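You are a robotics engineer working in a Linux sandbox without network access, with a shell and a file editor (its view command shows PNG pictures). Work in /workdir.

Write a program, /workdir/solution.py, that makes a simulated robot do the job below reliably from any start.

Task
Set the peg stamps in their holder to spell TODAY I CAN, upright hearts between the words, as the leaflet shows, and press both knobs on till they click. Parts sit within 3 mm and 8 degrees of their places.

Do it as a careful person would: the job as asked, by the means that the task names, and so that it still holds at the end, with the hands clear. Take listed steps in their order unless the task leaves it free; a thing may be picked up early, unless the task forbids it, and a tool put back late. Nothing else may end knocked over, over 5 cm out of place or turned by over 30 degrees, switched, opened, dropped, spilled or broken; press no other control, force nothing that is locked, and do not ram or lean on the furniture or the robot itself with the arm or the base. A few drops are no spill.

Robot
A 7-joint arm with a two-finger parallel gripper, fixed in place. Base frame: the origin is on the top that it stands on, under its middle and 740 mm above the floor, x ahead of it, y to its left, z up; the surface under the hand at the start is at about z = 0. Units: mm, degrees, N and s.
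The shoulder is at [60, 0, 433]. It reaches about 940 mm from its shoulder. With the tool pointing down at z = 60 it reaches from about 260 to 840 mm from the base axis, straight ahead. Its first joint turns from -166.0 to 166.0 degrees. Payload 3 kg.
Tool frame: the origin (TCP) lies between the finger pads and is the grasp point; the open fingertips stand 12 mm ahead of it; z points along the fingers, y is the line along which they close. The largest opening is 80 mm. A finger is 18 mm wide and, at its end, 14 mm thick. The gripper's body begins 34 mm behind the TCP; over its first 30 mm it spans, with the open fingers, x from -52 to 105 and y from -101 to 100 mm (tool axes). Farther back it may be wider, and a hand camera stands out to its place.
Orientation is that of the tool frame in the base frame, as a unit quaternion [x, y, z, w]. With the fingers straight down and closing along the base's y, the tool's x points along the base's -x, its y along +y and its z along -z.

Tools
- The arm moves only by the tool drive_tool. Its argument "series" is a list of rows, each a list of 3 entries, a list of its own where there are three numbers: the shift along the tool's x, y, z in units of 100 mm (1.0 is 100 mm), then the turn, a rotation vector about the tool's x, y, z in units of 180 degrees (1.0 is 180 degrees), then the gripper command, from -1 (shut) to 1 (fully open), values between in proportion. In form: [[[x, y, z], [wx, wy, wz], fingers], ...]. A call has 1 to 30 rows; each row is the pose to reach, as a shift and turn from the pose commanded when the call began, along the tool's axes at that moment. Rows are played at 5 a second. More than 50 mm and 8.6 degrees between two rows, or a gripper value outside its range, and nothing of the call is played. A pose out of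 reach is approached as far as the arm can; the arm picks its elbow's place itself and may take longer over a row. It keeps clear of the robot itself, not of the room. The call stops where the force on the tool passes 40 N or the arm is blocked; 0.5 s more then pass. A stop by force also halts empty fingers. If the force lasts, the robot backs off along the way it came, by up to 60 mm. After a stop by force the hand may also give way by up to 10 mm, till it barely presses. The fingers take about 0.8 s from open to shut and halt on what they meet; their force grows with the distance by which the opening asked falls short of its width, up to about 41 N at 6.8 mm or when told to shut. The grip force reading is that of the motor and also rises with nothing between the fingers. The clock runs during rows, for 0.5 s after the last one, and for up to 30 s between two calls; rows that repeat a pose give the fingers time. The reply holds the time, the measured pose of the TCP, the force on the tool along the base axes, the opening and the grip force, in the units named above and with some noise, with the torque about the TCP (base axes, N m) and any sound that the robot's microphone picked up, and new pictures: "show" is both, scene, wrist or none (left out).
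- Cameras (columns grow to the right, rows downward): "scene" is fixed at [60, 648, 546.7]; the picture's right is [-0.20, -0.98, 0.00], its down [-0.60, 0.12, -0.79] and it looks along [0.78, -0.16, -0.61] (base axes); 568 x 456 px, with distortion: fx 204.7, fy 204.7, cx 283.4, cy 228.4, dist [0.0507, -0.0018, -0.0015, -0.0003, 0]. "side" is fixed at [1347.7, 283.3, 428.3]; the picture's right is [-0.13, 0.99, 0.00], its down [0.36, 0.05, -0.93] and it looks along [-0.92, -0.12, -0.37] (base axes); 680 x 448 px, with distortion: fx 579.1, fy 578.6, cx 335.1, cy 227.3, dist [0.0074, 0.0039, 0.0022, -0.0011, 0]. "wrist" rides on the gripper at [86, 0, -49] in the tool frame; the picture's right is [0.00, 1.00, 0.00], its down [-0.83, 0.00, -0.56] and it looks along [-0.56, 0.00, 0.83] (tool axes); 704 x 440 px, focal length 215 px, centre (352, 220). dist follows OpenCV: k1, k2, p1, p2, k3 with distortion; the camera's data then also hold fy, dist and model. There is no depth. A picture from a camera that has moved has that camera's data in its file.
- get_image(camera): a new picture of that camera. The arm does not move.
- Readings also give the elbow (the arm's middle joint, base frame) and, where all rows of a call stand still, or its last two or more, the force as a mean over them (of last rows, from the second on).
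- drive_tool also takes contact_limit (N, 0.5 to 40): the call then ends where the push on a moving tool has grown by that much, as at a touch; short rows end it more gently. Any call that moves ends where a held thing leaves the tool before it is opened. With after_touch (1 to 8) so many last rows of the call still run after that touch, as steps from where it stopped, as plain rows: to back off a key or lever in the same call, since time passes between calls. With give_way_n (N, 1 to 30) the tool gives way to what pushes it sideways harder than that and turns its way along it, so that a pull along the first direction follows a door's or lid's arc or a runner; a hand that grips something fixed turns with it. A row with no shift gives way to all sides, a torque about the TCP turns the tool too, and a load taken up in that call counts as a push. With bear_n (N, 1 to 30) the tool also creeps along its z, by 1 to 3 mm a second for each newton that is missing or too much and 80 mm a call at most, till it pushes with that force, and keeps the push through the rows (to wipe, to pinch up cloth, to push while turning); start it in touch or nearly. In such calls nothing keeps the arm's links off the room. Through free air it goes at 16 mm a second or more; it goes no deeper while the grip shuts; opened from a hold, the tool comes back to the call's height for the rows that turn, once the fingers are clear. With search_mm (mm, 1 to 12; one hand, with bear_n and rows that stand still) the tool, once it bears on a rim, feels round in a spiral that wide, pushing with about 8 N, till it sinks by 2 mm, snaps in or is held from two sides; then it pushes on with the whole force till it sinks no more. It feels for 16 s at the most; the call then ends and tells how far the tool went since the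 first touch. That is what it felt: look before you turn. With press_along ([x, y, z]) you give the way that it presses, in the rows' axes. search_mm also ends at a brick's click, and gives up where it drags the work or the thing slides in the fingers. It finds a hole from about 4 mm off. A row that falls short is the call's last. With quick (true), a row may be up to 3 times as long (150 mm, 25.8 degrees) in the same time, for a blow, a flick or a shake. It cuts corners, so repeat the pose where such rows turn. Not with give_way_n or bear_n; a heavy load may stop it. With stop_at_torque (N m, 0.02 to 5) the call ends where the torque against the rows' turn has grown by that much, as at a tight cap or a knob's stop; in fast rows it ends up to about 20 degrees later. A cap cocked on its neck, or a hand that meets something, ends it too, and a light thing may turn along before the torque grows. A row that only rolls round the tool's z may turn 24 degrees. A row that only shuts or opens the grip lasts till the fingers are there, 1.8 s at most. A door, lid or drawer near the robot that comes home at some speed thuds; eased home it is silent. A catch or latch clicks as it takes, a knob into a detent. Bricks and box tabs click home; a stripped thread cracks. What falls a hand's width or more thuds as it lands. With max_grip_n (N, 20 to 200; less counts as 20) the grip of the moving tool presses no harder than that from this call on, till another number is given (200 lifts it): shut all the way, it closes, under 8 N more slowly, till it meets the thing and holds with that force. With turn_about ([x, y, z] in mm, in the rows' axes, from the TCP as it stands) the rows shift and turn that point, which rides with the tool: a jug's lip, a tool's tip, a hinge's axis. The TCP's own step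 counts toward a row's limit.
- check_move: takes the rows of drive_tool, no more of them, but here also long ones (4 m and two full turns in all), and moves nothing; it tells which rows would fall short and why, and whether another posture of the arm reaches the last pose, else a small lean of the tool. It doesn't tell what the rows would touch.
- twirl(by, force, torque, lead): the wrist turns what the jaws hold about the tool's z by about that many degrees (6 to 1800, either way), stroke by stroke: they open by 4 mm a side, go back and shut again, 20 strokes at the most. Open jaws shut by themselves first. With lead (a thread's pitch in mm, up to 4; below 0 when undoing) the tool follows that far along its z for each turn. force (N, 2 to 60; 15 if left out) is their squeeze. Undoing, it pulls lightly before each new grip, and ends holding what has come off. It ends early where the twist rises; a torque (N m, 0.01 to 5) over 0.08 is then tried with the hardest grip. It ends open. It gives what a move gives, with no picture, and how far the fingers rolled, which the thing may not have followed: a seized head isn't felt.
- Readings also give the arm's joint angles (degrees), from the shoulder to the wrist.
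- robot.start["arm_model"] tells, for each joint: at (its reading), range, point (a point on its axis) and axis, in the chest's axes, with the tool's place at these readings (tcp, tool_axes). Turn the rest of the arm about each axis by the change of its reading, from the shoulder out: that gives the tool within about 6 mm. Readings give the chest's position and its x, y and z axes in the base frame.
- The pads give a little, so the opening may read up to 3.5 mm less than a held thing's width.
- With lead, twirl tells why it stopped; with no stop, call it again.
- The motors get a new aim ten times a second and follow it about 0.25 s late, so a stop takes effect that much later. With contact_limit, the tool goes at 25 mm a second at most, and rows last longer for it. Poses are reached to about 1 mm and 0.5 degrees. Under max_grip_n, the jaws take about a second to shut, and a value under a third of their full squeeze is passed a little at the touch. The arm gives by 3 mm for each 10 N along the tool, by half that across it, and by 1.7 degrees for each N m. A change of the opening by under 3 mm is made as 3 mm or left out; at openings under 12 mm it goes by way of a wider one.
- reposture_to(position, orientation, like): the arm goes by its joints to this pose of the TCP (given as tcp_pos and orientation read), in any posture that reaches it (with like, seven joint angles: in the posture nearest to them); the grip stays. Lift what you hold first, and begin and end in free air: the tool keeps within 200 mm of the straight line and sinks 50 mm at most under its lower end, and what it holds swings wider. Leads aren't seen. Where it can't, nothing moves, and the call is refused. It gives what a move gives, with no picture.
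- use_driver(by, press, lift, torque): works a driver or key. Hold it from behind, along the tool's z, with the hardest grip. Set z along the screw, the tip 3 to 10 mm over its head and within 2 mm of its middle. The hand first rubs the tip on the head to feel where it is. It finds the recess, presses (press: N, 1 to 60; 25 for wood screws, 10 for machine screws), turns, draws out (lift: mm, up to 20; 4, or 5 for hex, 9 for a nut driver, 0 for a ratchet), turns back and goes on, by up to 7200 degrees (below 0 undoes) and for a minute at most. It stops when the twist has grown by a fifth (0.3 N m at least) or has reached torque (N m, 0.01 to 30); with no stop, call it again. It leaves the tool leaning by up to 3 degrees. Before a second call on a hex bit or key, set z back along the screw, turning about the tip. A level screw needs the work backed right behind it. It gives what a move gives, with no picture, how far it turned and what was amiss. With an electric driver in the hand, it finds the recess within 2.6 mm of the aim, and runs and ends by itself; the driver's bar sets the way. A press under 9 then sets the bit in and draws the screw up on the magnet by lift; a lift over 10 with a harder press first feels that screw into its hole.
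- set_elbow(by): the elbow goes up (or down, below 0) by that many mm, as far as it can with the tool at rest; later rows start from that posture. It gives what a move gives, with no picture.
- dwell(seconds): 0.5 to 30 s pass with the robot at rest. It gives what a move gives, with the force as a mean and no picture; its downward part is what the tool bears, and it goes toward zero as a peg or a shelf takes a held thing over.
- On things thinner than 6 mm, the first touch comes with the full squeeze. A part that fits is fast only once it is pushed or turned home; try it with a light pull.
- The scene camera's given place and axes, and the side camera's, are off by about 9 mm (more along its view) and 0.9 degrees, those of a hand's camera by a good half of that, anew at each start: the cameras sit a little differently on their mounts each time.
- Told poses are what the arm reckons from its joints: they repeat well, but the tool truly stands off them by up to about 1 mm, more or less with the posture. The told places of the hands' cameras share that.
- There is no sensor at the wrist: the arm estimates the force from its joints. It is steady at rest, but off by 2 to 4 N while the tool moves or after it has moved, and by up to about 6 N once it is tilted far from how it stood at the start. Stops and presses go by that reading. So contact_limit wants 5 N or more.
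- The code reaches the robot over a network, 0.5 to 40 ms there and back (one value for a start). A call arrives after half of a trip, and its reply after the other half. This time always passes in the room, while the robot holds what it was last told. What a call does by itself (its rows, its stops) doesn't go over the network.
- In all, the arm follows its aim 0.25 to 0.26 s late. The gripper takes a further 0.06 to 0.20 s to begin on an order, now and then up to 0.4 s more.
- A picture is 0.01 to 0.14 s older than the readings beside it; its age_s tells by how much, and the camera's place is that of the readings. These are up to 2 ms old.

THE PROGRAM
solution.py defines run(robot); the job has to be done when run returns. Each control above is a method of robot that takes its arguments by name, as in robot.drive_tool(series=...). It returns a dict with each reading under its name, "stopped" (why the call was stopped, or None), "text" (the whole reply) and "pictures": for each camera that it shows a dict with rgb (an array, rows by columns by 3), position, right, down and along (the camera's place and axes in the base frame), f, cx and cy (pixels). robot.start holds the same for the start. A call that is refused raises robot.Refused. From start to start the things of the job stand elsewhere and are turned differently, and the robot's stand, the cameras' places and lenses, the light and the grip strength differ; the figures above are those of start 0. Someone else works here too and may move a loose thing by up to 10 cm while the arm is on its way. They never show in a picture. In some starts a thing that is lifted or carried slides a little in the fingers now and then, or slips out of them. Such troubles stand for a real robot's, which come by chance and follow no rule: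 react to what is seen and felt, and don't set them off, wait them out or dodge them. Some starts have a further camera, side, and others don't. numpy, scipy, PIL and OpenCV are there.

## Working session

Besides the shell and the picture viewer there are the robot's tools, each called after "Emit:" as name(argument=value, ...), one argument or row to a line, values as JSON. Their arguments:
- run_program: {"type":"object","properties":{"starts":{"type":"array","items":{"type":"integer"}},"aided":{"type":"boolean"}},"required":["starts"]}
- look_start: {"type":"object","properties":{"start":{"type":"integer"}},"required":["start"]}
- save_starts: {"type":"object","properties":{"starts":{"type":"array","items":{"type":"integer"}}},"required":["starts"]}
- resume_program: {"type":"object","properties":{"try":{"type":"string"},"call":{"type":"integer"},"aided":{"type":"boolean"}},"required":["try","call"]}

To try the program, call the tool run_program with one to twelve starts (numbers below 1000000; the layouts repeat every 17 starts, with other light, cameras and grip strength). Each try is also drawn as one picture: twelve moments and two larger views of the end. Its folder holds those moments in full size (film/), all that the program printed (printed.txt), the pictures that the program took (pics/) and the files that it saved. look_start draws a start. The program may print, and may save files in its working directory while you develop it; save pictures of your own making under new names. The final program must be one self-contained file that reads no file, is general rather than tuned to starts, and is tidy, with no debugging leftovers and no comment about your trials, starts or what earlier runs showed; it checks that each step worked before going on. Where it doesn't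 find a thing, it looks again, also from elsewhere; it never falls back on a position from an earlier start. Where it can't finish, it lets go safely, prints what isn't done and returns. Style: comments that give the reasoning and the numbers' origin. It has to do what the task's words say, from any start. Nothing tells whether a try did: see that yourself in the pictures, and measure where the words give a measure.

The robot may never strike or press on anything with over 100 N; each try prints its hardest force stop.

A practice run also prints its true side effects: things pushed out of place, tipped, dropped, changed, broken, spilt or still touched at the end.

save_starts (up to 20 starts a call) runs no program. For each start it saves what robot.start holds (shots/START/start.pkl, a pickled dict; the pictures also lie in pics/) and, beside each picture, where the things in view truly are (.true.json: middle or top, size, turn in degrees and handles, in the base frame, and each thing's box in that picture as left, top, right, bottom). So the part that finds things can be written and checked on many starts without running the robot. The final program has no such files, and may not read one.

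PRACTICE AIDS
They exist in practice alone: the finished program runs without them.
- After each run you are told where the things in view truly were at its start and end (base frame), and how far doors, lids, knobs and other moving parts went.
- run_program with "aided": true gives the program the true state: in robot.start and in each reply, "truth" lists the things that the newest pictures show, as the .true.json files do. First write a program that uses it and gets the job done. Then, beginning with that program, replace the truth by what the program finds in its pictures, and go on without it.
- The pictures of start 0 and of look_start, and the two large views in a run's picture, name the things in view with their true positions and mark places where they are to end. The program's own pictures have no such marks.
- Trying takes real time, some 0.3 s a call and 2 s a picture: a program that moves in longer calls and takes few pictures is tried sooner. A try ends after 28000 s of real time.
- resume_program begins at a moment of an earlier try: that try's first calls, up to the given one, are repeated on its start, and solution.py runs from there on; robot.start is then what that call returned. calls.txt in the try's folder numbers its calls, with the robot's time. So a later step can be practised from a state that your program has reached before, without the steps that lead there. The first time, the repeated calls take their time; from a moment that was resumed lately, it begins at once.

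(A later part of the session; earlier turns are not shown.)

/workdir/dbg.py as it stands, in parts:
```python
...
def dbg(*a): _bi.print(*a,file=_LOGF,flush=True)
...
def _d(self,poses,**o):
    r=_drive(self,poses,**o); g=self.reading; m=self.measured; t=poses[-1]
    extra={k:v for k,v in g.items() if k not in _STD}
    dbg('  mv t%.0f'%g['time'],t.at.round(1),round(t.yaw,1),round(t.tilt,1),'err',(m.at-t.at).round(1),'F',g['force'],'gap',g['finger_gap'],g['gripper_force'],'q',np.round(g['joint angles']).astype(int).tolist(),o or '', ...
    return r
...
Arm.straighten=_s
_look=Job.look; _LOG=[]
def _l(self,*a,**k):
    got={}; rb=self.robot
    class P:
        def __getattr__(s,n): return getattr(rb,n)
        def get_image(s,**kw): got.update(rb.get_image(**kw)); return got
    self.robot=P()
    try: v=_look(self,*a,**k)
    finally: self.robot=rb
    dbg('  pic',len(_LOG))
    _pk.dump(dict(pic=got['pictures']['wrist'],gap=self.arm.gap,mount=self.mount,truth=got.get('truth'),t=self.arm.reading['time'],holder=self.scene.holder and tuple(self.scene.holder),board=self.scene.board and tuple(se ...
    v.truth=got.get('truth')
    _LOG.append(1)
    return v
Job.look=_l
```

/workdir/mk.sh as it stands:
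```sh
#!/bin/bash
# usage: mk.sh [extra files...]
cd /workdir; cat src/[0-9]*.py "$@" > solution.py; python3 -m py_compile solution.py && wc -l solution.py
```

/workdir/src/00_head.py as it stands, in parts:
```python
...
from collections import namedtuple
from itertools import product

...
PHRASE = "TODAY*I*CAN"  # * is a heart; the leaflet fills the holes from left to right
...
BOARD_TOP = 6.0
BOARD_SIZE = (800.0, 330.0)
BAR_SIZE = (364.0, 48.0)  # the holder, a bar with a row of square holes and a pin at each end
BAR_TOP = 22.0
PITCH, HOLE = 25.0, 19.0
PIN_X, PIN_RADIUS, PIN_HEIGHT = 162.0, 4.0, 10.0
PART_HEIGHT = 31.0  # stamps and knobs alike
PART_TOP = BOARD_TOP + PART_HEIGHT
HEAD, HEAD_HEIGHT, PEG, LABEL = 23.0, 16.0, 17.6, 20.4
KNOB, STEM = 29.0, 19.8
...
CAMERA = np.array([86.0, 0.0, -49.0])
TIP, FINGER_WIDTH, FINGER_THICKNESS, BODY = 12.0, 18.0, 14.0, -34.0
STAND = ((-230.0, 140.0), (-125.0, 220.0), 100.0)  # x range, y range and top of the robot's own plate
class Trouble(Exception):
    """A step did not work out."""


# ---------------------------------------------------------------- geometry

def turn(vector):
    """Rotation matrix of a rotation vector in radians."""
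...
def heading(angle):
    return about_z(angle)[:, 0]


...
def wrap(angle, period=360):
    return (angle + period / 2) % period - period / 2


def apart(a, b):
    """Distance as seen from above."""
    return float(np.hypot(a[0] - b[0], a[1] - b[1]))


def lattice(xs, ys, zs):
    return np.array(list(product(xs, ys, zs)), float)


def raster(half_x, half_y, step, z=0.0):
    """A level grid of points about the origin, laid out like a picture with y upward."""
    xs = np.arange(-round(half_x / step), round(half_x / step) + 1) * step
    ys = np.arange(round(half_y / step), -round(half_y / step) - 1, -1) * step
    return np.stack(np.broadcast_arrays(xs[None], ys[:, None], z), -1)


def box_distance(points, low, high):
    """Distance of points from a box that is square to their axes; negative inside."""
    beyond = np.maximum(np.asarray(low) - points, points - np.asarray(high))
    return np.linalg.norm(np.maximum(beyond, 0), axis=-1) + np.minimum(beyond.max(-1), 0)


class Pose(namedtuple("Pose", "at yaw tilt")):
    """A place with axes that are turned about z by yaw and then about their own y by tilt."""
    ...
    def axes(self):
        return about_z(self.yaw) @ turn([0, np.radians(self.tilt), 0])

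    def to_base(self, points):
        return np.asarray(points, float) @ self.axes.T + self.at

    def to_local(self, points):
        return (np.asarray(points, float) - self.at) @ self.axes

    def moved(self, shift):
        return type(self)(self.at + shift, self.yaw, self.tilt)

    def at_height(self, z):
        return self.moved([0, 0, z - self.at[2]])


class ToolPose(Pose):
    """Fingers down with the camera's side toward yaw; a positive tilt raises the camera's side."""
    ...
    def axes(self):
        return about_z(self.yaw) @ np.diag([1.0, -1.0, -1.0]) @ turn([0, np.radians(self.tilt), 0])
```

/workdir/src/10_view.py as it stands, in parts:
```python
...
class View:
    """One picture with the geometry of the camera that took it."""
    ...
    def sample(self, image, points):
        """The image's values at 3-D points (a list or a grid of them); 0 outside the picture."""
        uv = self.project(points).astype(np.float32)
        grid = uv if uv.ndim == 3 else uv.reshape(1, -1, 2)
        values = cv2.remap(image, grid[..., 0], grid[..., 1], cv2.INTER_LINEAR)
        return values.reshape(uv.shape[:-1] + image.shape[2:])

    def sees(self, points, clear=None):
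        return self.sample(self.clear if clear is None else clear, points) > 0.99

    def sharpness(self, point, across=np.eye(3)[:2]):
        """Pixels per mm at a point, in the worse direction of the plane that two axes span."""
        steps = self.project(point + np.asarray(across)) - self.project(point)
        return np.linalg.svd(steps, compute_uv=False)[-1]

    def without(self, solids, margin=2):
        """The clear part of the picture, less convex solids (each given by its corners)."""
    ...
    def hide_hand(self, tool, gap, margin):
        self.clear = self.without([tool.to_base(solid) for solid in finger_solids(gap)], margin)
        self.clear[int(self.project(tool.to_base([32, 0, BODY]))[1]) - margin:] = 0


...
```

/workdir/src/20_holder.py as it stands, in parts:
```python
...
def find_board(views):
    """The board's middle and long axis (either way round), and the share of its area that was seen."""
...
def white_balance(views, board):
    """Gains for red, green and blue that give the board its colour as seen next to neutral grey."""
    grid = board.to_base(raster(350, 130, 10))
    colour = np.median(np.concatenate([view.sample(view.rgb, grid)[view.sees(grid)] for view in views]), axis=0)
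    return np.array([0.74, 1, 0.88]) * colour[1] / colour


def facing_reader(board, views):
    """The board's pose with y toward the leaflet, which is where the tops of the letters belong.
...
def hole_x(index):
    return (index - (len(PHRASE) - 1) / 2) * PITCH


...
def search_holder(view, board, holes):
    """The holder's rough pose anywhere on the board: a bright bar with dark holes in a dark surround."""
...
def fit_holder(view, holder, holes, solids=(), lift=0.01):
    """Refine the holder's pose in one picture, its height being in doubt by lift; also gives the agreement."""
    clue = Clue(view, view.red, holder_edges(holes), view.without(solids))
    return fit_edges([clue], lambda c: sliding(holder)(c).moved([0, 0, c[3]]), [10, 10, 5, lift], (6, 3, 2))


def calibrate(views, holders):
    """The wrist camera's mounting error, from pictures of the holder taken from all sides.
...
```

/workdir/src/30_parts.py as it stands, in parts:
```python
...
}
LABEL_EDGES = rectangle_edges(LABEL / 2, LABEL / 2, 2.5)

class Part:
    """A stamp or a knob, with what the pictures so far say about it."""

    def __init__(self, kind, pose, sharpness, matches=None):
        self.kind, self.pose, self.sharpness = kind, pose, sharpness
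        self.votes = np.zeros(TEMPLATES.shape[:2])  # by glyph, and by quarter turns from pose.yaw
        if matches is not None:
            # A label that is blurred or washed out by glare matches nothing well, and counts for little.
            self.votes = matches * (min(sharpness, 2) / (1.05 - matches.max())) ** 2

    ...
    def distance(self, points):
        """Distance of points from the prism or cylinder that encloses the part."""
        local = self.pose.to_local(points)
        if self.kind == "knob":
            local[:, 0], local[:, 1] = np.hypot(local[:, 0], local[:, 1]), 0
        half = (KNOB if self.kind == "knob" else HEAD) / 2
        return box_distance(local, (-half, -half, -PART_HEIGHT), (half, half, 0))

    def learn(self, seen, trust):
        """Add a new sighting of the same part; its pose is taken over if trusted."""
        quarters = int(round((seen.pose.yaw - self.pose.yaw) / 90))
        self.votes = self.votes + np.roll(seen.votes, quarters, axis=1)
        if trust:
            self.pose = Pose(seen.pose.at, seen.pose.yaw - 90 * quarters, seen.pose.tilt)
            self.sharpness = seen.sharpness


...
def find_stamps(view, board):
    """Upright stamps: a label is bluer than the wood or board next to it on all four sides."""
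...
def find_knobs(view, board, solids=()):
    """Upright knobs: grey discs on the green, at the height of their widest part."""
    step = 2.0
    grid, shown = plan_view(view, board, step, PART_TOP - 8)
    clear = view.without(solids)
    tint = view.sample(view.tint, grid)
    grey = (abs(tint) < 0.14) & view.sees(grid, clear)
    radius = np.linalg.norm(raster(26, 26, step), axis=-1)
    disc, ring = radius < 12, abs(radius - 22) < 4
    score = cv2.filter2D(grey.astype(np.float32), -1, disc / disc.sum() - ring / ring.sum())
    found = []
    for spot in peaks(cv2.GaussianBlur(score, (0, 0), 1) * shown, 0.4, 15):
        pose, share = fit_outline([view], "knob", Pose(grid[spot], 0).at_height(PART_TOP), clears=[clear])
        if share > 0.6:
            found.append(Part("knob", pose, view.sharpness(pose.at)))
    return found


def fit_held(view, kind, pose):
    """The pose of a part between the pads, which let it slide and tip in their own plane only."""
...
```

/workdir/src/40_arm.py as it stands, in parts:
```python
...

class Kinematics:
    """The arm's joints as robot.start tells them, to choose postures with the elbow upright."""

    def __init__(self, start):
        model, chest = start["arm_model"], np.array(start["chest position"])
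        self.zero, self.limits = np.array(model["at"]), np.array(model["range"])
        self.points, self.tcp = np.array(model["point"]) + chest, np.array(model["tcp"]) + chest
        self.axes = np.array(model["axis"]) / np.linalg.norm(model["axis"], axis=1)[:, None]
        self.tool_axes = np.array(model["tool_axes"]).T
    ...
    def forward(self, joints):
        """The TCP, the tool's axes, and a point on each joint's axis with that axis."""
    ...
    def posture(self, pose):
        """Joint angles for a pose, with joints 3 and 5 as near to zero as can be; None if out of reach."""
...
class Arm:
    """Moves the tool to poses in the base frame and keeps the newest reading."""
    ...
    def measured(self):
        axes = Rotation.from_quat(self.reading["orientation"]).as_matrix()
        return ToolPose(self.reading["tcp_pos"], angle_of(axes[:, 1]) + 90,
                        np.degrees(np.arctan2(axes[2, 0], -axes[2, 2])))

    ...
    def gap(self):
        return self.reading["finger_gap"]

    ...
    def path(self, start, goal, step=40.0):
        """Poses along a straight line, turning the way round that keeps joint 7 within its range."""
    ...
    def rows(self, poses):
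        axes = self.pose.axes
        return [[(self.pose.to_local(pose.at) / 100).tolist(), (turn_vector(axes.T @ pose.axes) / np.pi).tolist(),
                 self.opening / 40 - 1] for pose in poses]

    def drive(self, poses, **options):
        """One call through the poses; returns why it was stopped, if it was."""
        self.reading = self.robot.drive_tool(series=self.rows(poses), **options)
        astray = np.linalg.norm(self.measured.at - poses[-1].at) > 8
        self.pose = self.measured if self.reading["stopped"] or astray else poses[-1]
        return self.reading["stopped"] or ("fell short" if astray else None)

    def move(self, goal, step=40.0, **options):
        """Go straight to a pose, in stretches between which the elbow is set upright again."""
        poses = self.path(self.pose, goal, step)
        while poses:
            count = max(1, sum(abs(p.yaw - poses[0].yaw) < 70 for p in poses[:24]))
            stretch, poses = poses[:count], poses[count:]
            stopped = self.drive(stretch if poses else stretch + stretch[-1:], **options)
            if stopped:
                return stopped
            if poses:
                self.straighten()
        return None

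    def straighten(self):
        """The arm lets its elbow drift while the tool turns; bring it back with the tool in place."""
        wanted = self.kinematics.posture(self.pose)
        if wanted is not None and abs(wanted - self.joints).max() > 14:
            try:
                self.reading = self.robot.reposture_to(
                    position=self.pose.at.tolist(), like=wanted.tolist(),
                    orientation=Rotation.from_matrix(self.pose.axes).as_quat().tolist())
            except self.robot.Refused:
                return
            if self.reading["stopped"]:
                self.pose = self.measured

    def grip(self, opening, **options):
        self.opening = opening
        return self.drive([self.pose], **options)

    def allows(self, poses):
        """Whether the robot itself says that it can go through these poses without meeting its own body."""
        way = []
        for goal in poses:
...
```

View /workdir/v/a.png

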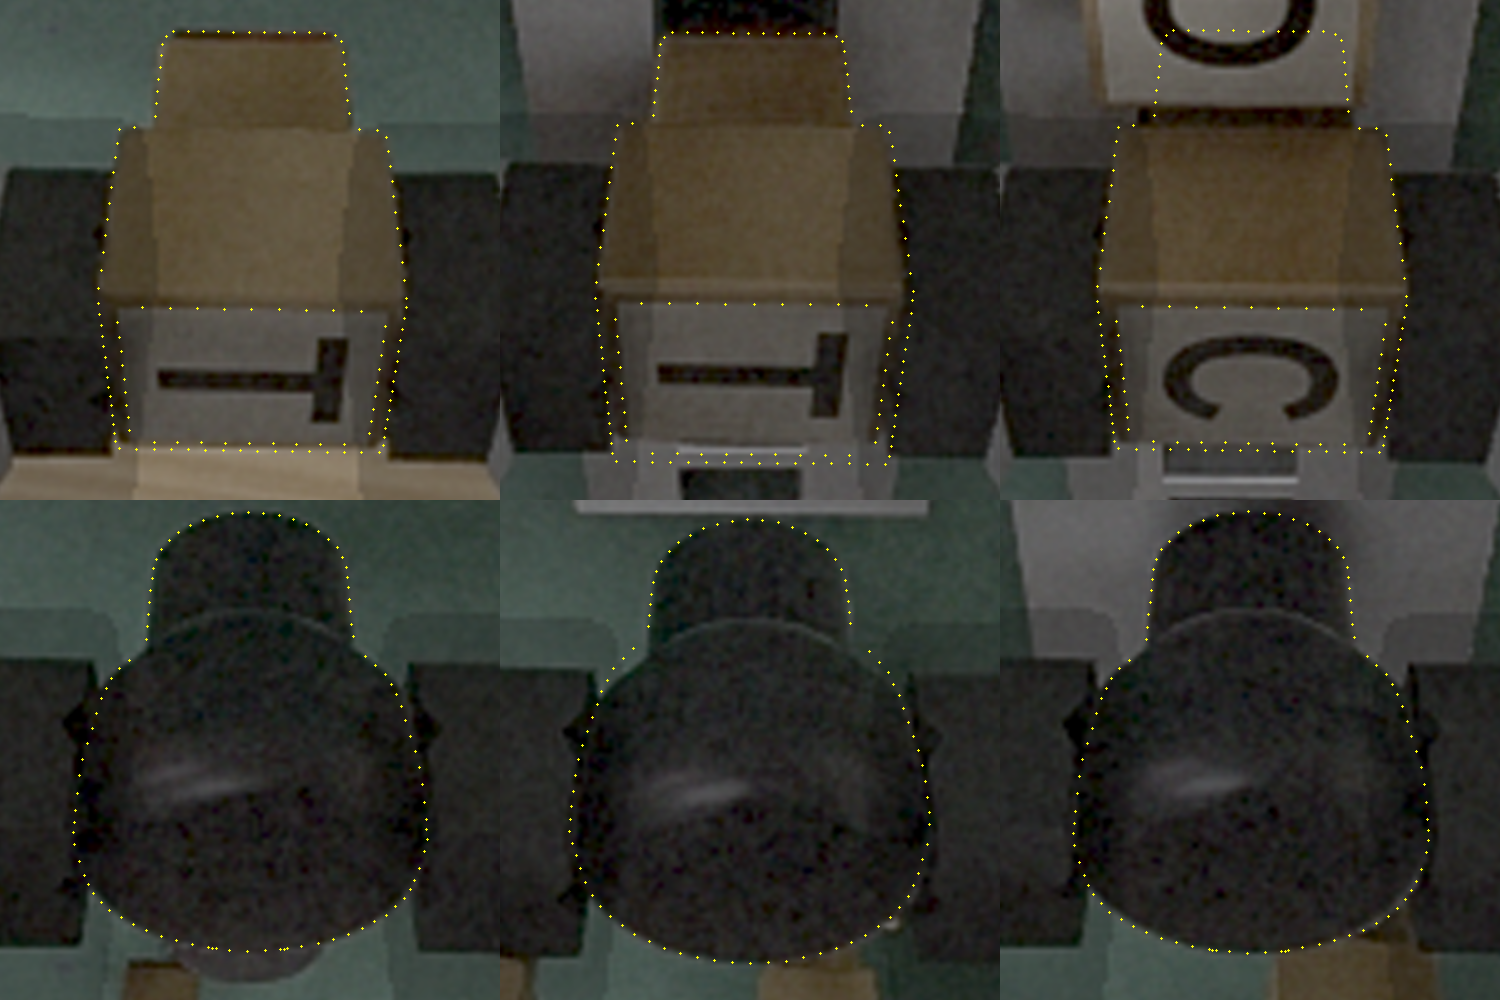

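```bash
cd /workdir && python3 - <<'E'
s=open('src/40_arm.py').read()
i=s.index('    def drive(self, poses'); j=s.index('    def grip(self')
s=s[:i]+'''    def drive(self, poses, **options):
        """One call through the poses; returns why it did not get to the last one, if it did not."""
        self.reading = self.robot.drive_tool(series=self.rows(poses), **options)
        astray = np.linalg.norm(self.measured.at - poses[-1].at) > 3  # poses are reached to about 1 mm
        self.pose = self.measured if self.reading["stopped"] or astray else poses[-1]
        return self.reading["stopped"] or (SHORT if astray else None)

    def move(self, goal, step=40.0, **options):
        """Go straight to a pose, in stretches between which the elbow is set upright again."""
        poses, retries = self.path(self.pose, goal, step), 1
        while poses:
            count = max(1, sum(abs(p.yaw - poses[0].yaw) < 70 for p in poses[:24]))
            stretch, poses = poses[:count], poses[count:]
            stopped = self.drive(stretch if poses else stretch + stretch[-1:], **options)
            if stopped == SHORT and retries:
                poses, retries = self.path(self.pose, goal, step), retries - 1
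            elif stopped:
                return stopped
            if poses and not options:
                self.straighten()
        return None

    def straighten(self):
        """The arm lets its elbow drift while the tool turns; bring it back with the tool in place.

        The joints go there in steps of 20 degrees at most, over which the tool strays by a few mm only.
        """
        joints, wanted = self.joints, self.kinematics.posture(self.pose)
        if wanted is None or abs(wanted - joints).max() < 14:
            return
        for like in np.linspace(joints, wanted, int(abs(wanted - joints).max() / 20) + 2)[1:]:
            try:
                self.reading = self.robot.reposture_to(
                    position=self.pose.at.tolist(), like=like.tolist(),
                    orientation=Rotation.from_matrix(self.pose.axes).as_quat().tolist())
            except self.robot.Refused:
                return
            if self.reading["stopped"]:
                self.pose = self.measured
                return

'''+s[j:]
s=s.replace('class Kinematics:','SHORT = "the arm fell short"\n\n\nclass Kinematics:')
open('src/40_arm.py','w').write(s)
E
cat > src/50_scene.py <<'E'
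# ---------------------------------------------------------------- what stands where

# The places in the leaflet's order: what belongs there, and where its top is in the holder's frame.
Place = namedtuple("Place", "name x z")
PLACES = [Place(glyph, hole_x(i), HEAD_HEIGHT) for i, glyph in enumerate(PHRASE)] \
    + [Place("knob", side * PIN_X, PART_HEIGHT) for side in (-1, 1)]
HALF_TURN = "ION"  # these stamps look the same after a half turn, on the label and on the sides


def hand_points(gap):
    """Points on the hand's lower surfaces in tool axes, no more than 10 mm apart."""
    inner, outer = gap / 2, gap / 2 + FINGER_THICKNESS
    across = np.linspace(-FINGER_WIDTH / 2, FINGER_WIDTH / 2, 3)
    finger = np.r_[lattice(across, np.linspace(inner, outer, 3), [TIP, 2]),
                   lattice(across, [outer + 2], [-8]), lattice(across, [outer + 8], [-20])]
    body = lattice(np.linspace(-30, 30, 7), np.linspace(-101, 101, 21), [BODY])
    # The body's full span in x comes from two narrow boxes: the camera, and one on the other side.
    boxes = np.r_[lattice([-52, -42], np.linspace(-18, 18, 5), [-43, -84]),
                  lattice(np.linspace(65, 105, 5), np.linspace(-18, 18, 5), [-38, -75])]
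    flanks = lattice([-32, 0, 32], np.linspace(-101, 101, 11), [-65, -100])
    return np.r_[finger, finger * [1, -1, 1], body, boxes, flanks]


class Scene:
    """The program's map of the board."""

    def __init__(self):
        self.board = None
        self.leaflet_sides = (1, -1)  # till the leaflet has been seen, it may be behind either edge
        self.holder = None  # the middle of its top, with x the way that the phrase reads
        self.loose = []
        self.filled = set()

    def pose_in(self, place):
        return Pose(self.holder.to_base([place.x, 0, place.z]), self.holder.yaw)

    def seated(self):
        return [Part("knob" if place.name == "knob" else "stamp", self.pose_in(place)) for place in self.filled]

    def open_places(self):
        return [place for place in PLACES if place not in self.filled]

    def empty_holes(self):
        return [i for i in range(len(PHRASE)) if PLACES[i] not in self.filled]

    def solids(self):
        return [solid for part in self.loose + self.seated() for solid in part.solids()]

    def bar(self):
        return self.holder.to_base(lattice([-0.5, 0.5], [-0.5, 0.5], [0, -1]) * [*BAR_SIZE, BAR_TOP - BOARD_TOP])

    def sits_in(self, part, place):
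        """Whether a stamp that was seen is the right one and within the 3 mm and 8 degrees allowed."""
        off = wrap(part.letter_yaw - self.holder.yaw, 180 if place.name in HALF_TURN else 360)
        return part.name == place.name and apart(part.pose.at, self.pose_in(place).at) < 3 and abs(off) < 8

    def update(self, view):
        """Bring the loose parts up to date with a picture; returns those that it shows."""
        stamps = find_stamps(view, self.board)
        knobs = find_knobs(view, self.board, [self.bar()] + [s for p in stamps + self.seated() for s in p.solids()])
        shown = []
        for seen in stamps + knobs:
            if any(apart(part.pose.at, seen.pose.at) < 10 for part in self.seated()):
                continue
            known = min(self.loose, key=lambda part: apart(part.pose.at, seen.pose.at), default=None)
            if known and known.kind == seen.kind and apart(known.pose.at, seen.pose.at) < 8:
                known.learn(seen, trust=seen.sharpness > min(known.sharpness, 1.0))
            else:
                known = seen
                self.loose = [part for part in self.loose if apart(part.middle, seen.middle) > 18] + [seen]
            shown.append(known)
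        # A part is gone only if bare board shows where it stood; glare alone may hide a label.
        self.loose = [part for part in self.loose if part in shown or not part.is_gone(view)]
        return shown

    def leaflet_distance(self, points):
        """The leaflet leans back at 60 degrees; its foot is taken to be at the board's very edge."""
        local = self.board.to_local(points)
        return np.min([(BOARD_SIZE[1] / 2 - side * local[:, 1]) * 0.866 + local[:, 2] * 0.5
                       for side in self.leaflet_sides], axis=0)

    def clearance(self, points, ignore=None):
        """The least distance of the points from anything known."""
        (x0, x1), (y0, y1), top = STAND
        gaps = [points[:, 2] - BOARD_TOP, self.leaflet_distance(points),
                box_distance(points, (x0, y0, 0), (x1, y1, top)) - 4]  # the plate is known to 4 mm
        low = points[points[:, 2] < 80]
        if len(low) and self.holder is not None:
            half = np.array([BAR_SIZE[0] / 2, BAR_SIZE[1] / 2, 0])
            local = self.holder.to_local(low)
            gaps.append(box_distance(local, -half - [0, 0, BAR_TOP], half))
            gaps += [box_distance(local - [x, 0, 0], (-PIN / 2, -PIN / 2, 0), (PIN / 2, PIN / 2, PIN_HEIGHT))
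                     for x in (PIN_X, -PIN_X)]
            gaps += [part.distance(low) for part in self.loose + self.seated() if part is not ignore]
        return min(gap.min() for gap in gaps)


class Hold(namedtuple("Hold", "kind at lean quarters")):
    """How a part sits between the pads.

    at is the middle of its top in tool axes, lean the tool's tilt at which it stands upright, and
    quarters the number of quarter turns from the tool's yaw to the way that its letter reads.
    """

    @classmethod
    def of(cls, part, tool):
        offset = np.radians(part.pose.yaw - tool.yaw)
        return cls(part.kind, tool.to_local(part.pose.at) * [1, 0, 1],
                   tool.tilt + part.pose.tilt * np.sign(np.cos(offset)), round((part.letter_yaw - tool.yaw) / 90))

    def part_at(self, tool):
        return Part(self.kind, Pose(tool.to_base(self.at), tool.yaw, self.lean - tool.tilt))

    def tool_for(self, pose):
        aim = ToolPose([0, 0, 0], pose.yaw, self.lean - pose.tilt)
        return aim.moved(pose.at - aim.to_base(self.at))


E
python3 - <<'E'
s=open('/workdir/src/00_head.py').read()
s=s.replace('PIN_X, PIN_RADIUS, PIN_HEIGHT = 162.0, 4.0, 10.0','PIN_X, PIN, PIN_HEIGHT = 162.0, 8.0, 10.0')
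open('/workdir/src/00_head.py','w').write(s)
s=open('/workdir/src/30_parts.py').read()
s=s.replace('def __init__(self, kind, pose, sharpness, matches=None):','def __init__(self, kind, pose, sharpness=0.0, matches=None):')
s=s.replace('''    def learn(self''','''    def is_gone(self, view):
        inside = self.pose.to_base(lattice([-6, 0, 6], [-6, 0, 6], [-4, -12]))
        return view.sharpness(self.pose.at) > 0.5 and view.sees(inside).all() \\
            and np.median(view.sample(view.tint, inside)) > GREEN

    def learn(self''')
s=s.replace('abs(tint) < 0.14','abs(tint) < GREEN')
s=s.replace('LABEL_EDGES = rectangle','GREEN = 0.15  # in a balanced picture the board has a tint of 0.3, grey things 0 and wood -0.25\nLABEL_EDGES = rectangle')
open('/workdir/src/30_parts.py','w').write(s)
E
cat > src/60_job.py <<'E'
# ---------------------------------------------------------------- getting about and looking

CARRY = 80.0  # TCP height for travel: a held part's foot then passes 14 mm over the other parts


class Surveyor:
    """Moves the hand safely over the board and keeps the map up to date."""

    def __init__(self, robot):
        self.robot, self.arm, self.scene = robot, Arm(robot), Scene()
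        self.mount, self.gains, self.calibrated = np.zeros(6), np.ones(3), False
        self.hold = None

    def look(self):
        view = View(self.robot.get_image(camera="wrist")["pictures"]["wrist"], self.mount, self.gains)
        view.hide_hand(self.arm.measured, self.arm.gap, 4 if self.calibrated else 20)
        if self.hold:
            view.clear = view.without(self.hold.part_at(self.arm.measured).solids(), 6)
        return view

    def reachable(self, pose):
        """Whether the arm gets there with its elbow upright and its links (75 mm thick) off the leaflet."""
        joints = self.arm.kinematics.posture(pose)
        if joints is None:
            return False
        points = self.arm.kinematics.forward(joints)[2]
        return self.scene.leaflet_distance(np.r_[points[4:], [pose.to_base([0, 0, -207])]]).min() > 75

    def room(self, pose, gap, ignore=None):
        return self.scene.clearance(pose.to_base(hand_points(gap)), ignore)

    def passable(self, pose):
        """Whether the hand, with what it holds, keeps 6 mm from everything at this pose."""
        load = self.hold.part_at(pose).solids() if self.hold else []
        hand = pose.to_base(hand_points(max(self.arm.gap, self.arm.opening)))
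        return self.scene.clearance(np.concatenate([hand] + load)) > 6

    def route(self, goal):
        """Waypoints to a pose above the parts: straight if that is free, else higher or round about."""
        start = self.arm.pose
        routes = [[goal]]
        for z in np.array([0, 30]) + max(CARRY, start.at[2], goal.at[2]):
            up, over = start.at_height(z), goal.at_height(z)
            routes.append([up, over, goal])
            for at in ((start.at + goal.at) / 2, self.scene.board.at):
                before, after = (ToolPose([at[0], at[1], z], pose.yaw, 0) for pose in (start, goal))
                routes += [[up, after, over, goal], [up, before, after, over, goal]]
        for waypoints in routes:
            poses = [p for a, b in zip([start] + waypoints, waypoints) for p in self.arm.path(a, b, 15)]
            away = [p for p in poses if min(apart(p.at, start.at), apart(p.at, goal.at)) > 1 or p.at[2] > CARRY + 5]
            if all(map(self.passable, away)) and all(map(self.reachable, away[3::4] + waypoints[1:] + [goal])):
                return waypoints
        return None

    def go(self, goal, **options):
        stopped = self.arm.move(goal, **options)
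        if stopped:
            raise Trouble(stopped)

    def travel(self, goal):
        waypoints = self.route(goal)
        if waypoints is None:
            raise Trouble("there is no free way")
        for pose in waypoints:
            if not np.allclose([*pose.at, pose.yaw, pose.tilt], [*self.arm.pose.at, *self.arm.pose[1:]], atol=0.5):
                self.go(pose)
        self.arm.straighten()

    def look_at(self, target, azimuth, slant, distance, tilt=0.0):
        """A picture of a point from about this direction (slant from the vertical) and distance, or None."""
        options = product((0, 20, -20, 40, -40), (0, 25, -25, 50, -50), (0, 15, -15, 30), (1, 1.25))
        for aside, swing, lean, farther in sorted(
                options, key=lambda o: abs(o[0]) + 0.6 * abs(o[1]) + abs(o[2] - tilt) + 100 * o[3]):
            ray = np.sin(np.radians(slant)) * heading(azimuth + aside) + [0, 0, np.cos(np.radians(slant))]
            aim = ToolPose([0, 0, 0], azimuth + aside + swing, lean)
            pose = aim.moved(target + farther * distance * ray - aim.to_base(CAMERA))
            x, y, z = pose.to_local(target) - CAMERA
            # The picture reaches from 10 degrees behind the camera's foot to the fingertips at 50 degrees.
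            in_sight = -5 < np.degrees(np.arctan2(-x, z)) < 46 and abs(y) < 0.7 * np.hypot(x, z)
            if in_sight and pose.at[2] > CARRY - 10 and self.passable(pose) and self.reachable(pose) \
                    and self.route(pose):
                self.travel(pose)
                return self.look()
        return None

    def find_the_board(self):
        """Get above the board with its pose known, sweeping round if the first pictures miss it."""
        pictures = self.robot.start["pictures"]
        views = [View(pictures["scene"]), View(pictures["wrist"])]
        views[1].hide_hand(self.arm.measured, self.arm.gap, 20)
        board, share = find_board(views)
        height = self.arm.pose.at[2]
        for bearing in (0, 35, -35):
            if share > 0.7:
                break
            self.arm.move(ToolPose(self.arm.kinematics.shoulder * [1, 1, 0] + 480 * heading(bearing)
                                   + [0, 0, max(height, 320)], bearing + 180))
            views.append(self.look())
            board, share = find_board(views)
        if share < 0.4:
            raise Trouble("the board is not to be seen")
        self.scene.board = board
        # Across first and down after that, since the hand may start above the leaflet.
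        middle = ToolPose([board.at[0], board.at[1], height], self.arm.pose.yaw)
        self.go(middle)
        self.go(middle.at_height(190))
        self.arm.straighten()
        across = [self.look_at(board.at, board.yaw + side, 20, 230) for side in (90, -90)]
        views = views[1:] + [view for view in across if view]
        self.scene.board = facing_reader(find_board(views)[0], views)
        self.scene.leaflet_sides = (1,)
        self.gains = white_balance(views, self.scene.board)

    def holder_in(self, view, anywhere=False):
        """The holder's pose in a picture, or None; it is looked for where it was unless told otherwise."""
        scene = self.scene
        guess = scene.holder
        if anywhere:
            found = search_holder(view, scene.board, scene.empty_holes())
            reading = (guess or scene.board).yaw  # the bar is the same from both ends
            guess = Pose(found.at, reading + wrap(found.yaw - reading, 180))
        solids = [solid + guess.at - scene.holder.at for part in scene.seated() for solid in part.solids()]
        pose, share = fit_holder(view, guess, scene.empty_holes(), solids, 0.01 if self.calibrated else 5)
        dbg("holder", pose, round(share, 2))
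        return pose if share > 0.7 else None

    def find_the_holder(self):
        """Find the holder anywhere on the board, from above its middle or from elsewhere."""
        board = self.scene.board
        for x, side in product((0, 100, -100), (90, -90)):
            view = self.look_at(board.to_base([x, 20, 0]), board.yaw + side, 15, 210)
            holder = view and self.holder_in(view, anywhere=True)
            if holder:
                self.scene.holder = holder.at_height(BAR_TOP)
                return view
        raise Trouble("the holder is not to be seen")

    def calibrate_camera(self):
        """The mounting is good only if it explains all pictures, which it cannot if the holder was moved."""
        self.find_the_holder()
        holder, views, fits = self.scene.holder, [], []
        for side, tilt in ((90, 0), (180, 0), (-90, 0), (0, 30)):
            view = self.look_at(holder.at, holder.yaw + side, 25, 160, tilt)
            fit = view and self.holder_in(view, anywhere=True)
            if fit:
                views.append(view)
                fits.append(fit)
        if len(views) >= 3:
            mount, holder, shares = calibrate(views, fits)
            dbg("cal", mount, holder, np.round(shares, 2))
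            if min(shares) > 0.7:
                self.mount, self.scene.holder, self.calibrated = mount, holder, True
                return
        raise Trouble("the pictures of the holder do not agree")

    def take_stock(self):
        """Map everything anew, with a second look from another side wherever parts may be missing."""
        scene, board = self.scene, self.scene.board
        scene.loose = []
        views = [self.find_the_holder()]
        scene.filled = {place for place in scene.filled if place.name == "knob"}
        scene.update(views[0])
        outward = 1 if board.axes[:, 0] @ board.at > 0 else -1
        stations = [((0, -50), -90), ((290 * outward, -20), 90 + 90 * outward), ((-290 * outward, -20), 90 - 90 * outward)]
        stations += [((x, -20), -90) for x in (-290, -100, 100, 290)] + [((x, -20), 90) for x in (290, 100, -100, -290)]
        for number, ((x, y), side) in enumerate(stations):
            if number >= 3 and len(scene.loose) + len(scene.filled) >= PART_COUNT:
                break
            view = self.look_at(board.to_base([x, y, 0]), board.yaw + side, 22, 185)
            if view:
                scene.update(view)
                views.append(view)
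        for place, part in product(PLACES, list(scene.loose)):
            if part.kind == "stamp" and scene.sits_in(part, place):
                scene.filled.add(place)
                scene.loose.remove(part)
        dbg("stock", [(p.name, p.pose.at.round().tolist(), round(p.letter_yaw)) for p in scene.loose], [p.name for p in PLACES if p in scene.filled])


# ---------------------------------------------------------------- the job

Grasp = namedtuple("Grasp", "quarters skew tilt")  # the tool's yaw is the part's plus quarters and skew
PART_COUNT = len(PLACES) + 3  # with the spare stamps


def width_of(kind):
    return KNOB if kind == "knob" else HEAD


class Job(Surveyor):
    def grasp_pose(self, part, grasp):
        """The pads' lower half on the head's middle, with the fingertips above what the part will sit on."""
        aim = ToolPose([0, 0, 0], part.letter_yaw + 90 * grasp.quarters + grasp.skew, grasp.tilt)
        tool = aim.moved(part.pose.to_base([0, 0, -HEAD_HEIGHT / 2]) - aim.to_base([0, 0, 4]))
        tips = tool.to_base(lattice([-FINGER_WIDTH / 2, FINGER_WIDTH / 2], [0], [TIP]))[:, 2].min()
        floor = part.pose.at[2] - HEAD_HEIGHT + (1.5 if part.kind == "stamp" else 0)
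        return tool.moved([0, 0, max(0, floor - tips)])

    def opening_for(self, part, grasp):
        """6 mm of play on either side, which is four times the error of a part's measured place."""
        skew = np.radians(abs(grasp.skew)) if part.kind == "stamp" else 0
        return width_of(part.kind) * (np.cos(skew) + np.sin(skew)) + 12

    def can_stoop(self, tool, gap, least, ignore=None):
        """Whether the hand can go straight down to a pose from travelling height."""
        return all(self.room(tool.at_height(z), gap, ignore) > least for z in np.linspace(tool.at[2], CARRY, 5)) \
            and self.reachable(tool) and self.reachable(tool.at_height(CARRY))

    def seat_pose(self, hold, place):
        """A tool pose that puts the held part in its place, with room to open the fingers; or None."""
        pose = self.scene.pose_in(place)
        if hold.kind == "knob":
            turns = (0, 180, 30, -30, 150, -150)
        elif hold.quarters % 2:  # the fingers would be where the neighbours are
            turns = ()
        else:
            turns = (0, 180) if place.name in HALF_TURN else (-90 * hold.quarters,)
        tools = [hold.tool_for(Pose(pose.at, pose.yaw + angle)) for angle in turns]
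        roll = self.arm.kinematics.roll
        tools.sort(key=lambda tool: abs(roll(tool) - roll(self.arm.pose)) + 10 * abs(wrap(tool.yaw - pose.yaw, 180)))
        return next((tool for tool in tools if self.can_stoop(tool, width_of(hold.kind) + 8, 1)), None)

    def grasps(self, part, place):
        """Feasible grasps, the best first: those from which the part can go straight to its place."""
        skews = (0, 15, -15, 30, -30, 45) if part.kind == "knob" else (0, 12, -12, 24, -24)
        options = [Grasp(*o) for o in product(range(4), skews, (0, 10, -10, 20, -20, 30, 40))]
        roll = self.arm.kinematics.roll
        options.sort(key=lambda g: abs(g.tilt) + abs(g.skew) * (1.5 if part.kind == "stamp" else 0.1)
                     + abs(roll(self.grasp_pose(part, g)) - roll(self.arm.pose)) / 50)
        for direct, grasp in product((True, False), options):
            if direct and (part.kind == "stamp" and (grasp.skew or grasp.quarters % 2) or abs(grasp.tilt) > 20):
                continue
            tool = self.grasp_pose(part, grasp)
            if self.can_stoop(tool, self.opening_for(part, grasp), 3, part) \
                    and (not direct or self.seat_pose(Hold.of(part, tool), place)):
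                yield grasp, direct

    def pick(self, part, place):
        """Take hold of a part and lift it; returns whether it can go straight to its place."""
        arm = self.arm
        for grasp, direct in islice(self.grasps(part, place), 8):
            hover = self.grasp_pose(part, grasp).at_height(CARRY)
            arm.opening = self.opening_for(part, grasp)
            dbg("pick", part.name, grasp, direct)
            if not self.route(hover):
                continue
            self.travel(hover)
            if part not in self.scene.update(self.look()) or part.name not in (place.name, part.kind):
                raise Stale
            tool = self.grasp_pose(part, grasp)
            if abs(wrap(tool.yaw - hover.yaw)) > 20:
                raise Stale
            if self.can_stoop(tool, arm.opening, 2, part) and arm.allows([tool.at_height(CARRY), tool]):
                break
        else:
            raise Trouble("there is no way to take hold of it")
        self.go(tool.at_height(max(tool.at[2] + 22, CARRY - 20)))
        self.go(tool, step=5, contact_limit=8)
        arm.grip(0)
        self.scene.loose.remove(part)
        self.hold = Hold.of(part, arm.measured)
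        self.check_grip()
        self.look()
        self.go(tool.at_height(CARRY + max(0, part.pose.at[2] - PART_TOP)))
        return direct

    def check_grip(self):
        """The pads give by up to 3.5 mm; any other opening means that the part is not properly held."""
        if not -4 < self.arm.gap - width_of(self.hold.kind) < 1.5:
            raise Trouble("the part is not in the fingers")

    def check_hold(self, view):
        """Follow the part if it has slid in the fingers."""
        self.check_grip()
        tool = self.arm.measured
        before = self.hold.part_at(tool).pose
        pose, share = fit_held(view, self.hold.kind, before)
        dbg("held", before.to_local(pose.at), before.to_local(pose.to_base([0, 0, -31])) + [0, 0, 31], round(pose.tilt - before.tilt, 1), round(share, 2))

    def free_spots(self):
        """Clear spots on the board, where the hand can later come straight down; the nearest first."""
        scene, shoulder = self.scene, self.arm.kinematics.shoulder
        spots = scene.board.to_base(raster(BOARD_SIZE[0] / 2 - 40, BOARD_SIZE[1] / 2 - 35, 20)).reshape(-1, 3)
        others = np.array([part.middle for part in scene.loose + scene.seated()] + [[0, 0, 0]])
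        half = np.array(BAR_SIZE) / 2
        free = np.minimum(np.linalg.norm((spots[:, None] - others)[..., :2], axis=2).min(1) - KNOB / 2,
                          box_distance(scene.holder.to_local(spots)[:, :2], -half, half))
        cost = [apart(spot, self.arm.pose.at) - 8 * min(room, 65) for spot, room in zip(spots, free)]
        return [spots[i] for i in np.argsort(cost) if free[i] > 35 and 360 < apart(spots[i], shoulder) < 660]

    def set_aside(self):
        """Stand the held part on a free spot, to be taken again with a better grip."""
        arm, hold = self.arm, self.hold
        opening = width_of(hold.kind) + 12
        for spot, angle in product(self.free_spots()[:30], (0, 180, 45, -45, 135, -135)):
            yaw = arm.kinematics.bearing(spot) + angle + 180 * (abs(arm.kinematics.roll(arm.pose)) < 90)
            tool = hold.tool_for(Pose([spot[0], spot[1], PART_TOP], yaw))
            if self.can_stoop(tool, opening, 4) and self.route(tool.at_height(CARRY)):
                break
        else:
            raise Trouble("there is no free spot")
        self.travel(tool.at_height(CARRY))
        view = self.look()
        self.check_hold(view)
        self.lower(tool, 10, 4)
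        self.release(opening)
        self.scene.update(self.look())

    def lower(self, tool, above, beyond, force=6):
        """Go down toward a pose, the last stretch by feel; returns how far above it the tool ends."""
        self.go(tool.moved([0, 0, above]))
        self.arm.move(tool.moved([0, 0, -beyond]), step=2, contact_limit=force)
        self.check_grip()
        return self.arm.measured.at[2] - tool.at[2]

    def release(self, opening):
        self.arm.grip(opening)
        self.hold = None
        self.rise()

    def rise(self):
        self.go(self.arm.pose.at_height(max(CARRY, self.arm.pose.at[2] + 25)))

    def seat(self, place):
        """Carry the held part to its place and set it in."""
        arm, scene = self.arm, self.scene
        for _ in range(4):
            tool = self.seat_pose(self.hold, place)
            if tool is None:
                return self.set_aside()
            self.travel(tool.moved([0, 0, 40]))
            view = self.look()
            self.check_hold(view)
            holder = self.holder_in(view)
            if holder is None:
                self.find_the_holder()
                continue
            scene.holder = holder
            tool = self.seat_pose(self.hold, place)
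            if tool and apart(tool.at, arm.pose.at) < 6:
                break
        else:
            raise Trouble("the holder does not stay put")
        depth = PIN_HEIGHT if place.name == "knob" else PART_HEIGHT - HEAD_HEIGHT
        short = self.lower(tool, depth + 5, 3)
        dbg("seat", place, "short", round(short, 1), (arm.measured.at - tool.at))
        if short > depth + 4:
            raise Trouble("something is in the way")
        if short > 4:  # it stands on the rim
            arm.drive([arm.pose] * 6, bear_n=10, search_mm=4, press_along=(-arm.pose.axes[2]).tolist())
            short = arm.measured.at[2] - tool.at[2]
            dbg("searched", round(short, 1), (arm.measured.at - tool.at))
        if short > 4:
            raise Trouble("the part does not go in")
        if place.name == "knob":
            self.press_home()
        self.release(width_of(self.hold.kind) + 8)
        scene.filled.add(place)
        self.look()

    def press_home(self):
        """Push harder and harder till the knob clicks. The arm gives by 3 mm for each 10 N."""
        for force in (18, 26, 34):
            if "heard" in self.arm.reading:
                return
            self.arm.move(self.arm.pose.moved([0, 0, -4 - 0.3 * force]), step=1.5, contact_limit=force)
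        if "heard" not in self.arm.reading:
            raise Trouble("the knob does not click")

    def fill(self, place):
        scene = self.scene
        for _ in range(6):
            goal = scene.pose_in(place).at
            part = min((p for p in scene.loose if p.name == place.name), key=lambda p: apart(p.pose.at, goal), default=None)
            if part is None:
                break
            try:
                direct = self.pick(part, place)
            except Stale:
                continue
            self.seat(place) if direct else self.set_aside()
            if place in scene.filled:
                return
        raise Trouble(f"no {place.name} is to be found")

    def work(self):
        self.find_the_board()
        self.calibrate_camera()
        self.take_stock()
        for place in self.scene.open_places():
            self.fill(place)
        self.arm.opening = 80
        self.take_stock()
        print("open:", self.scene.open_places())


def run(robot):
    Job(robot).work()
E
python3 - <<'E'
s=open('/workdir/src/00_head.py').read()
s=s.replace('from itertools import product','from itertools import islice, product')
s=s.replace('''    """A step did not work out."""
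''','''    """A step did not work out."""


class Stale(Trouble):
    """A part is not where, or not what, the map said."""
''')
open('/workdir/src/00_head.py','w').write(s)
s=open('/workdir/dbg.py').read()
s=s.replace('_look=Job.look','_look=Surveyor.look').replace('Job.look=_l','Surveyor.look=_l').replace("mount=self.mount,","mount=self.mount,gains=self.gains,hold=self.hold and tuple(self.hold),")
s=s.replace("extra={k:v for k,v in g.items() if k not in _STD}","extra={k:v for k,v in g.items() if k not in _STD and not k.startswith('stopped in') and k!='mean force'}")
s=s.replace("o or '',r or '',extra","o or '',(r or '')[:70],extra")
s=s.replace("    v.truth=got.get('truth')\n","""    v.truth=got.get('truth')
    if self.hold and v.truth:
        P=self.hold.part_at(self.arm.measured); t=min(v.truth,key=lambda t:np.linalg.norm(P.middle-t['centre']))
        dbg('  true held',t['name'],P.pose.to_local(t['centre'])+[0,0,15.5],'yaw',round(wrap(t['yaw']-P.pose.yaw,90)),'tilt',t['tilt'],'exp',round(P.pose.tilt))
""")
open('/workdir/dbg.py','w').write(s)
E
./mk.sh dbg.py
```

```text
1336 solution.py
```

Emit:
run_program(
  starts=[5,2],
  aided=true,
)

```text
start 5: the program crashed; ended at 93 s after 61 calls; force stops 0; side effects: none; picture: runs/008_start5/film.png
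truly, at the start (base frame, mm): stamp holder middle [508.0, 202.0, 19.0], turned -179.0 degrees; letter t stamp middle [267.0, 245.0, 22.0], turned 101.0 degrees; letter o stamp middle [759.0, 190.0, 22.0], turned -175.0 degrees; letter d stamp middle [677.0, 329.0, 22.0], turned -89.0 degrees; letter a stamp middle [187.0, 323.0, 22.0], turned 175.0 degrees; letter y stamp middle [757.0, 330.0, 22.0], turned -179.0 degrees; heart stamp middle [828.0, 261.0, 22.0], turned 1.0 degrees; letter i stamp middle [188.0, 253.0, 22.0], turned -174.0 degrees; heart stamp middle [357.0, 327.0, 22.0], turned -95.0 degrees; letter c stamp middle [775.0, 256.0, 22.0], turned 172.0 degrees; letter a stamp middle [829.0, 191.0, 22.0], turned -176.0 degrees; letter n stamp middle [259.0, 184.0, 22.0], turned 177.0 degrees; holder knob middle [545.0, 311.0, 22.0], turned 66.0 degrees; holder knob middle [434.0, 308.0, 22.0], turned -143.0 degrees; stamping board middle [508.0, 237.0, 3.0], turned -179.0 degrees; prompt stamp leaflet middle [398.0, -54.0, 133.0], turned 179.0 degrees
truly, at the end (base frame, mm): stamp holder middle [508.0, 202.0, 19.0], turned -179.0 degrees; letter t stamp middle [331.0, 273.0, 18.0], turned 98.0 degrees; letter o stamp middle [759.0, 190.0, 22.0], turned -175.0 degrees; letter d stamp middle [677.0, 329.0, 22.0], turned -89.0 degrees; letter a stamp middle [187.0, 323.0, 22.0], turned 175.0 degrees; letter y stamp middle [757.0, 330.0, 22.0], turned -179.0 degrees; heart stamp middle [828.0, 261.0, 22.0], turned 1.0 degrees; letter i stamp middle [188.0, 253.0, 22.0], turned -174.0 degrees; heart stamp middle [357.0, 327.0, 22.0], turned -95.0 degrees; letter c stamp middle [775.0, 256.0, 22.0], turned 172.0 degrees; letter a stamp middle [829.0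, 191.0, 22.0], turned -176.0 degrees; letter n stamp middle [259.0, 184.0, 22.0], turned 177.0 degrees; holder knob middle [545.0, 311.0, 22.0], turned 66.0 degrees; holder knob middle [434.0, 308.0, 22.0], turned -143.0 degrees; letter e stamp middle [257.0, 324.0, 22.0], turned -172.0 degrees; letter r stamp middle [189.0, 183.0, 22.0], turned -179.0 degrees
Traceback (most recent call last):
  File "solution.py", line 1298, in run
    Job(robot).work()
    ~~~~~~~~~~~~~~~^^
  File "solution.py", line 1291, in work
    self.fill(place)
    ~~~~~~~~~^^^^^^^
  File "solution.py", line 1284, in fill
    raise Trouble(f"no {place.name} is to be found")
<run_path>.Trouble: no T is to be found

start 2: the program crashed; ended at 241 s after 180 calls; force stops 0; side effects: none; picture: runs/008_start2/film.png
truly, at the start (base frame, mm): stamp holder middle [538.0, 129.0, 19.0], turned 178.0 degrees; letter t stamp middle [290.0, 193.0, 22.0], turned 178.0 degrees; letter o stamp middle [787.0, 105.0, 22.0], turned -178.0 degrees; letter d stamp middle [714.0, 262.0, 22.0], turned -95.0 degrees; letter a stamp middle [222.0, 265.0, 22.0], turned 172.0 degrees; letter y stamp middle [792.0, 245.0, 22.0], turned 178.0 degrees; heart stamp middle [859.0, 173.0, 22.0], turned -2.0 degrees; letter i stamp middle [220.0, 196.0, 22.0], turned -177.0 degrees; heart stamp middle [362.0, 279.0, 22.0], turned 62.0 degrees; letter c stamp middle [789.0, 175.0, 22.0], turned 88.0 degrees; letter a stamp middle [846.0, 112.0, 22.0], turned -122.0 degrees; letter n stamp middle [287.0, 123.0, 22.0], turned 174.0 degrees; holder knob middle [568.0, 263.0, 22.0], turned -106.0 degrees; holder knob middle [482.0, 256.0, 22.0], turned 178.0 degrees; letter e stamp middle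 [292.0, 263.0, 22.0], turned -175.0 degrees; letter r stamp middle [217.0, 126.0, 22.0], turned 178.0 degrees
truly, at the end (base frame, mm): stamp holder middle [537.0, 128.0, 19.0], turned 178.0 degrees; letter t stamp middle [663.0, 123.0, 23.0], turned 178.0 degrees; letter o stamp middle [637.0, 124.0, 23.0], turned 178.0 degrees; letter d stamp middle [612.0, 125.0, 23.0], turned 177.0 degrees; letter a stamp middle [222.0, 266.0, 22.0], turned 172.0 degrees; letter y stamp middle [562.0, 127.0, 23.0], turned 178.0 degrees; heart stamp middle [859.0, 173.0, 22.0], turned -2.0 degrees; letter i stamp middle [220.0, 196.0, 22.0], turned -177.0 degrees; heart stamp middle [384.0, 206.0, 22.0], turned 108.0 degrees; letter c stamp middle [789.0, 175.0, 22.0], turned 88.0 degrees; letter a stamp middle [587.0, 127.0, 23.0], turned 178.0 degrees; letter n stamp middle [287.0, 123.0, 22.0], turned 174.0 degrees; holder knob middle [568.0, 263.0, 22.0], turned -106.0 degrees; holder knob middle [482.0, 256.0, 22.0], turned 178.0 degrees; stamping board middle [539.0, 164.0, 3.0], turned 178.0 degrees; letter e stamp middle [292.0, 263.0, 22.0], turned -175.0 degrees
Traceback (most recent call last):
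  File "solution.py", line 1298, in run
    Job(robot).work()
    ~~~~~~~~~~~~~~~^^
  File "solution.py", line 1291, in work
    self.fill(place)
    ~~~~~~~~~^^^^^^^
  File "solution.py", line 1281, in fill
    self.seat(place) if direct else self.set_aside()
    ~~~~~~~~~^^^^^^^
  File "solution.py", line 1231, in seat
    self.travel(tool.moved([0, 0, 40]))
    ~~~~~~~~~~~^^^^^^^^^^^^^^^^^^^^^^^^
  File "solution.py", line 966, in travel
    self.go(pose)
    ~~~~~~~^^^^^^
  File "solution.py", line 958, in go
    raise Trouble(stopped)
<run_path>.Trouble: stopped in row 8: the held thing left the tool; the commanded pose is now the measured one
```

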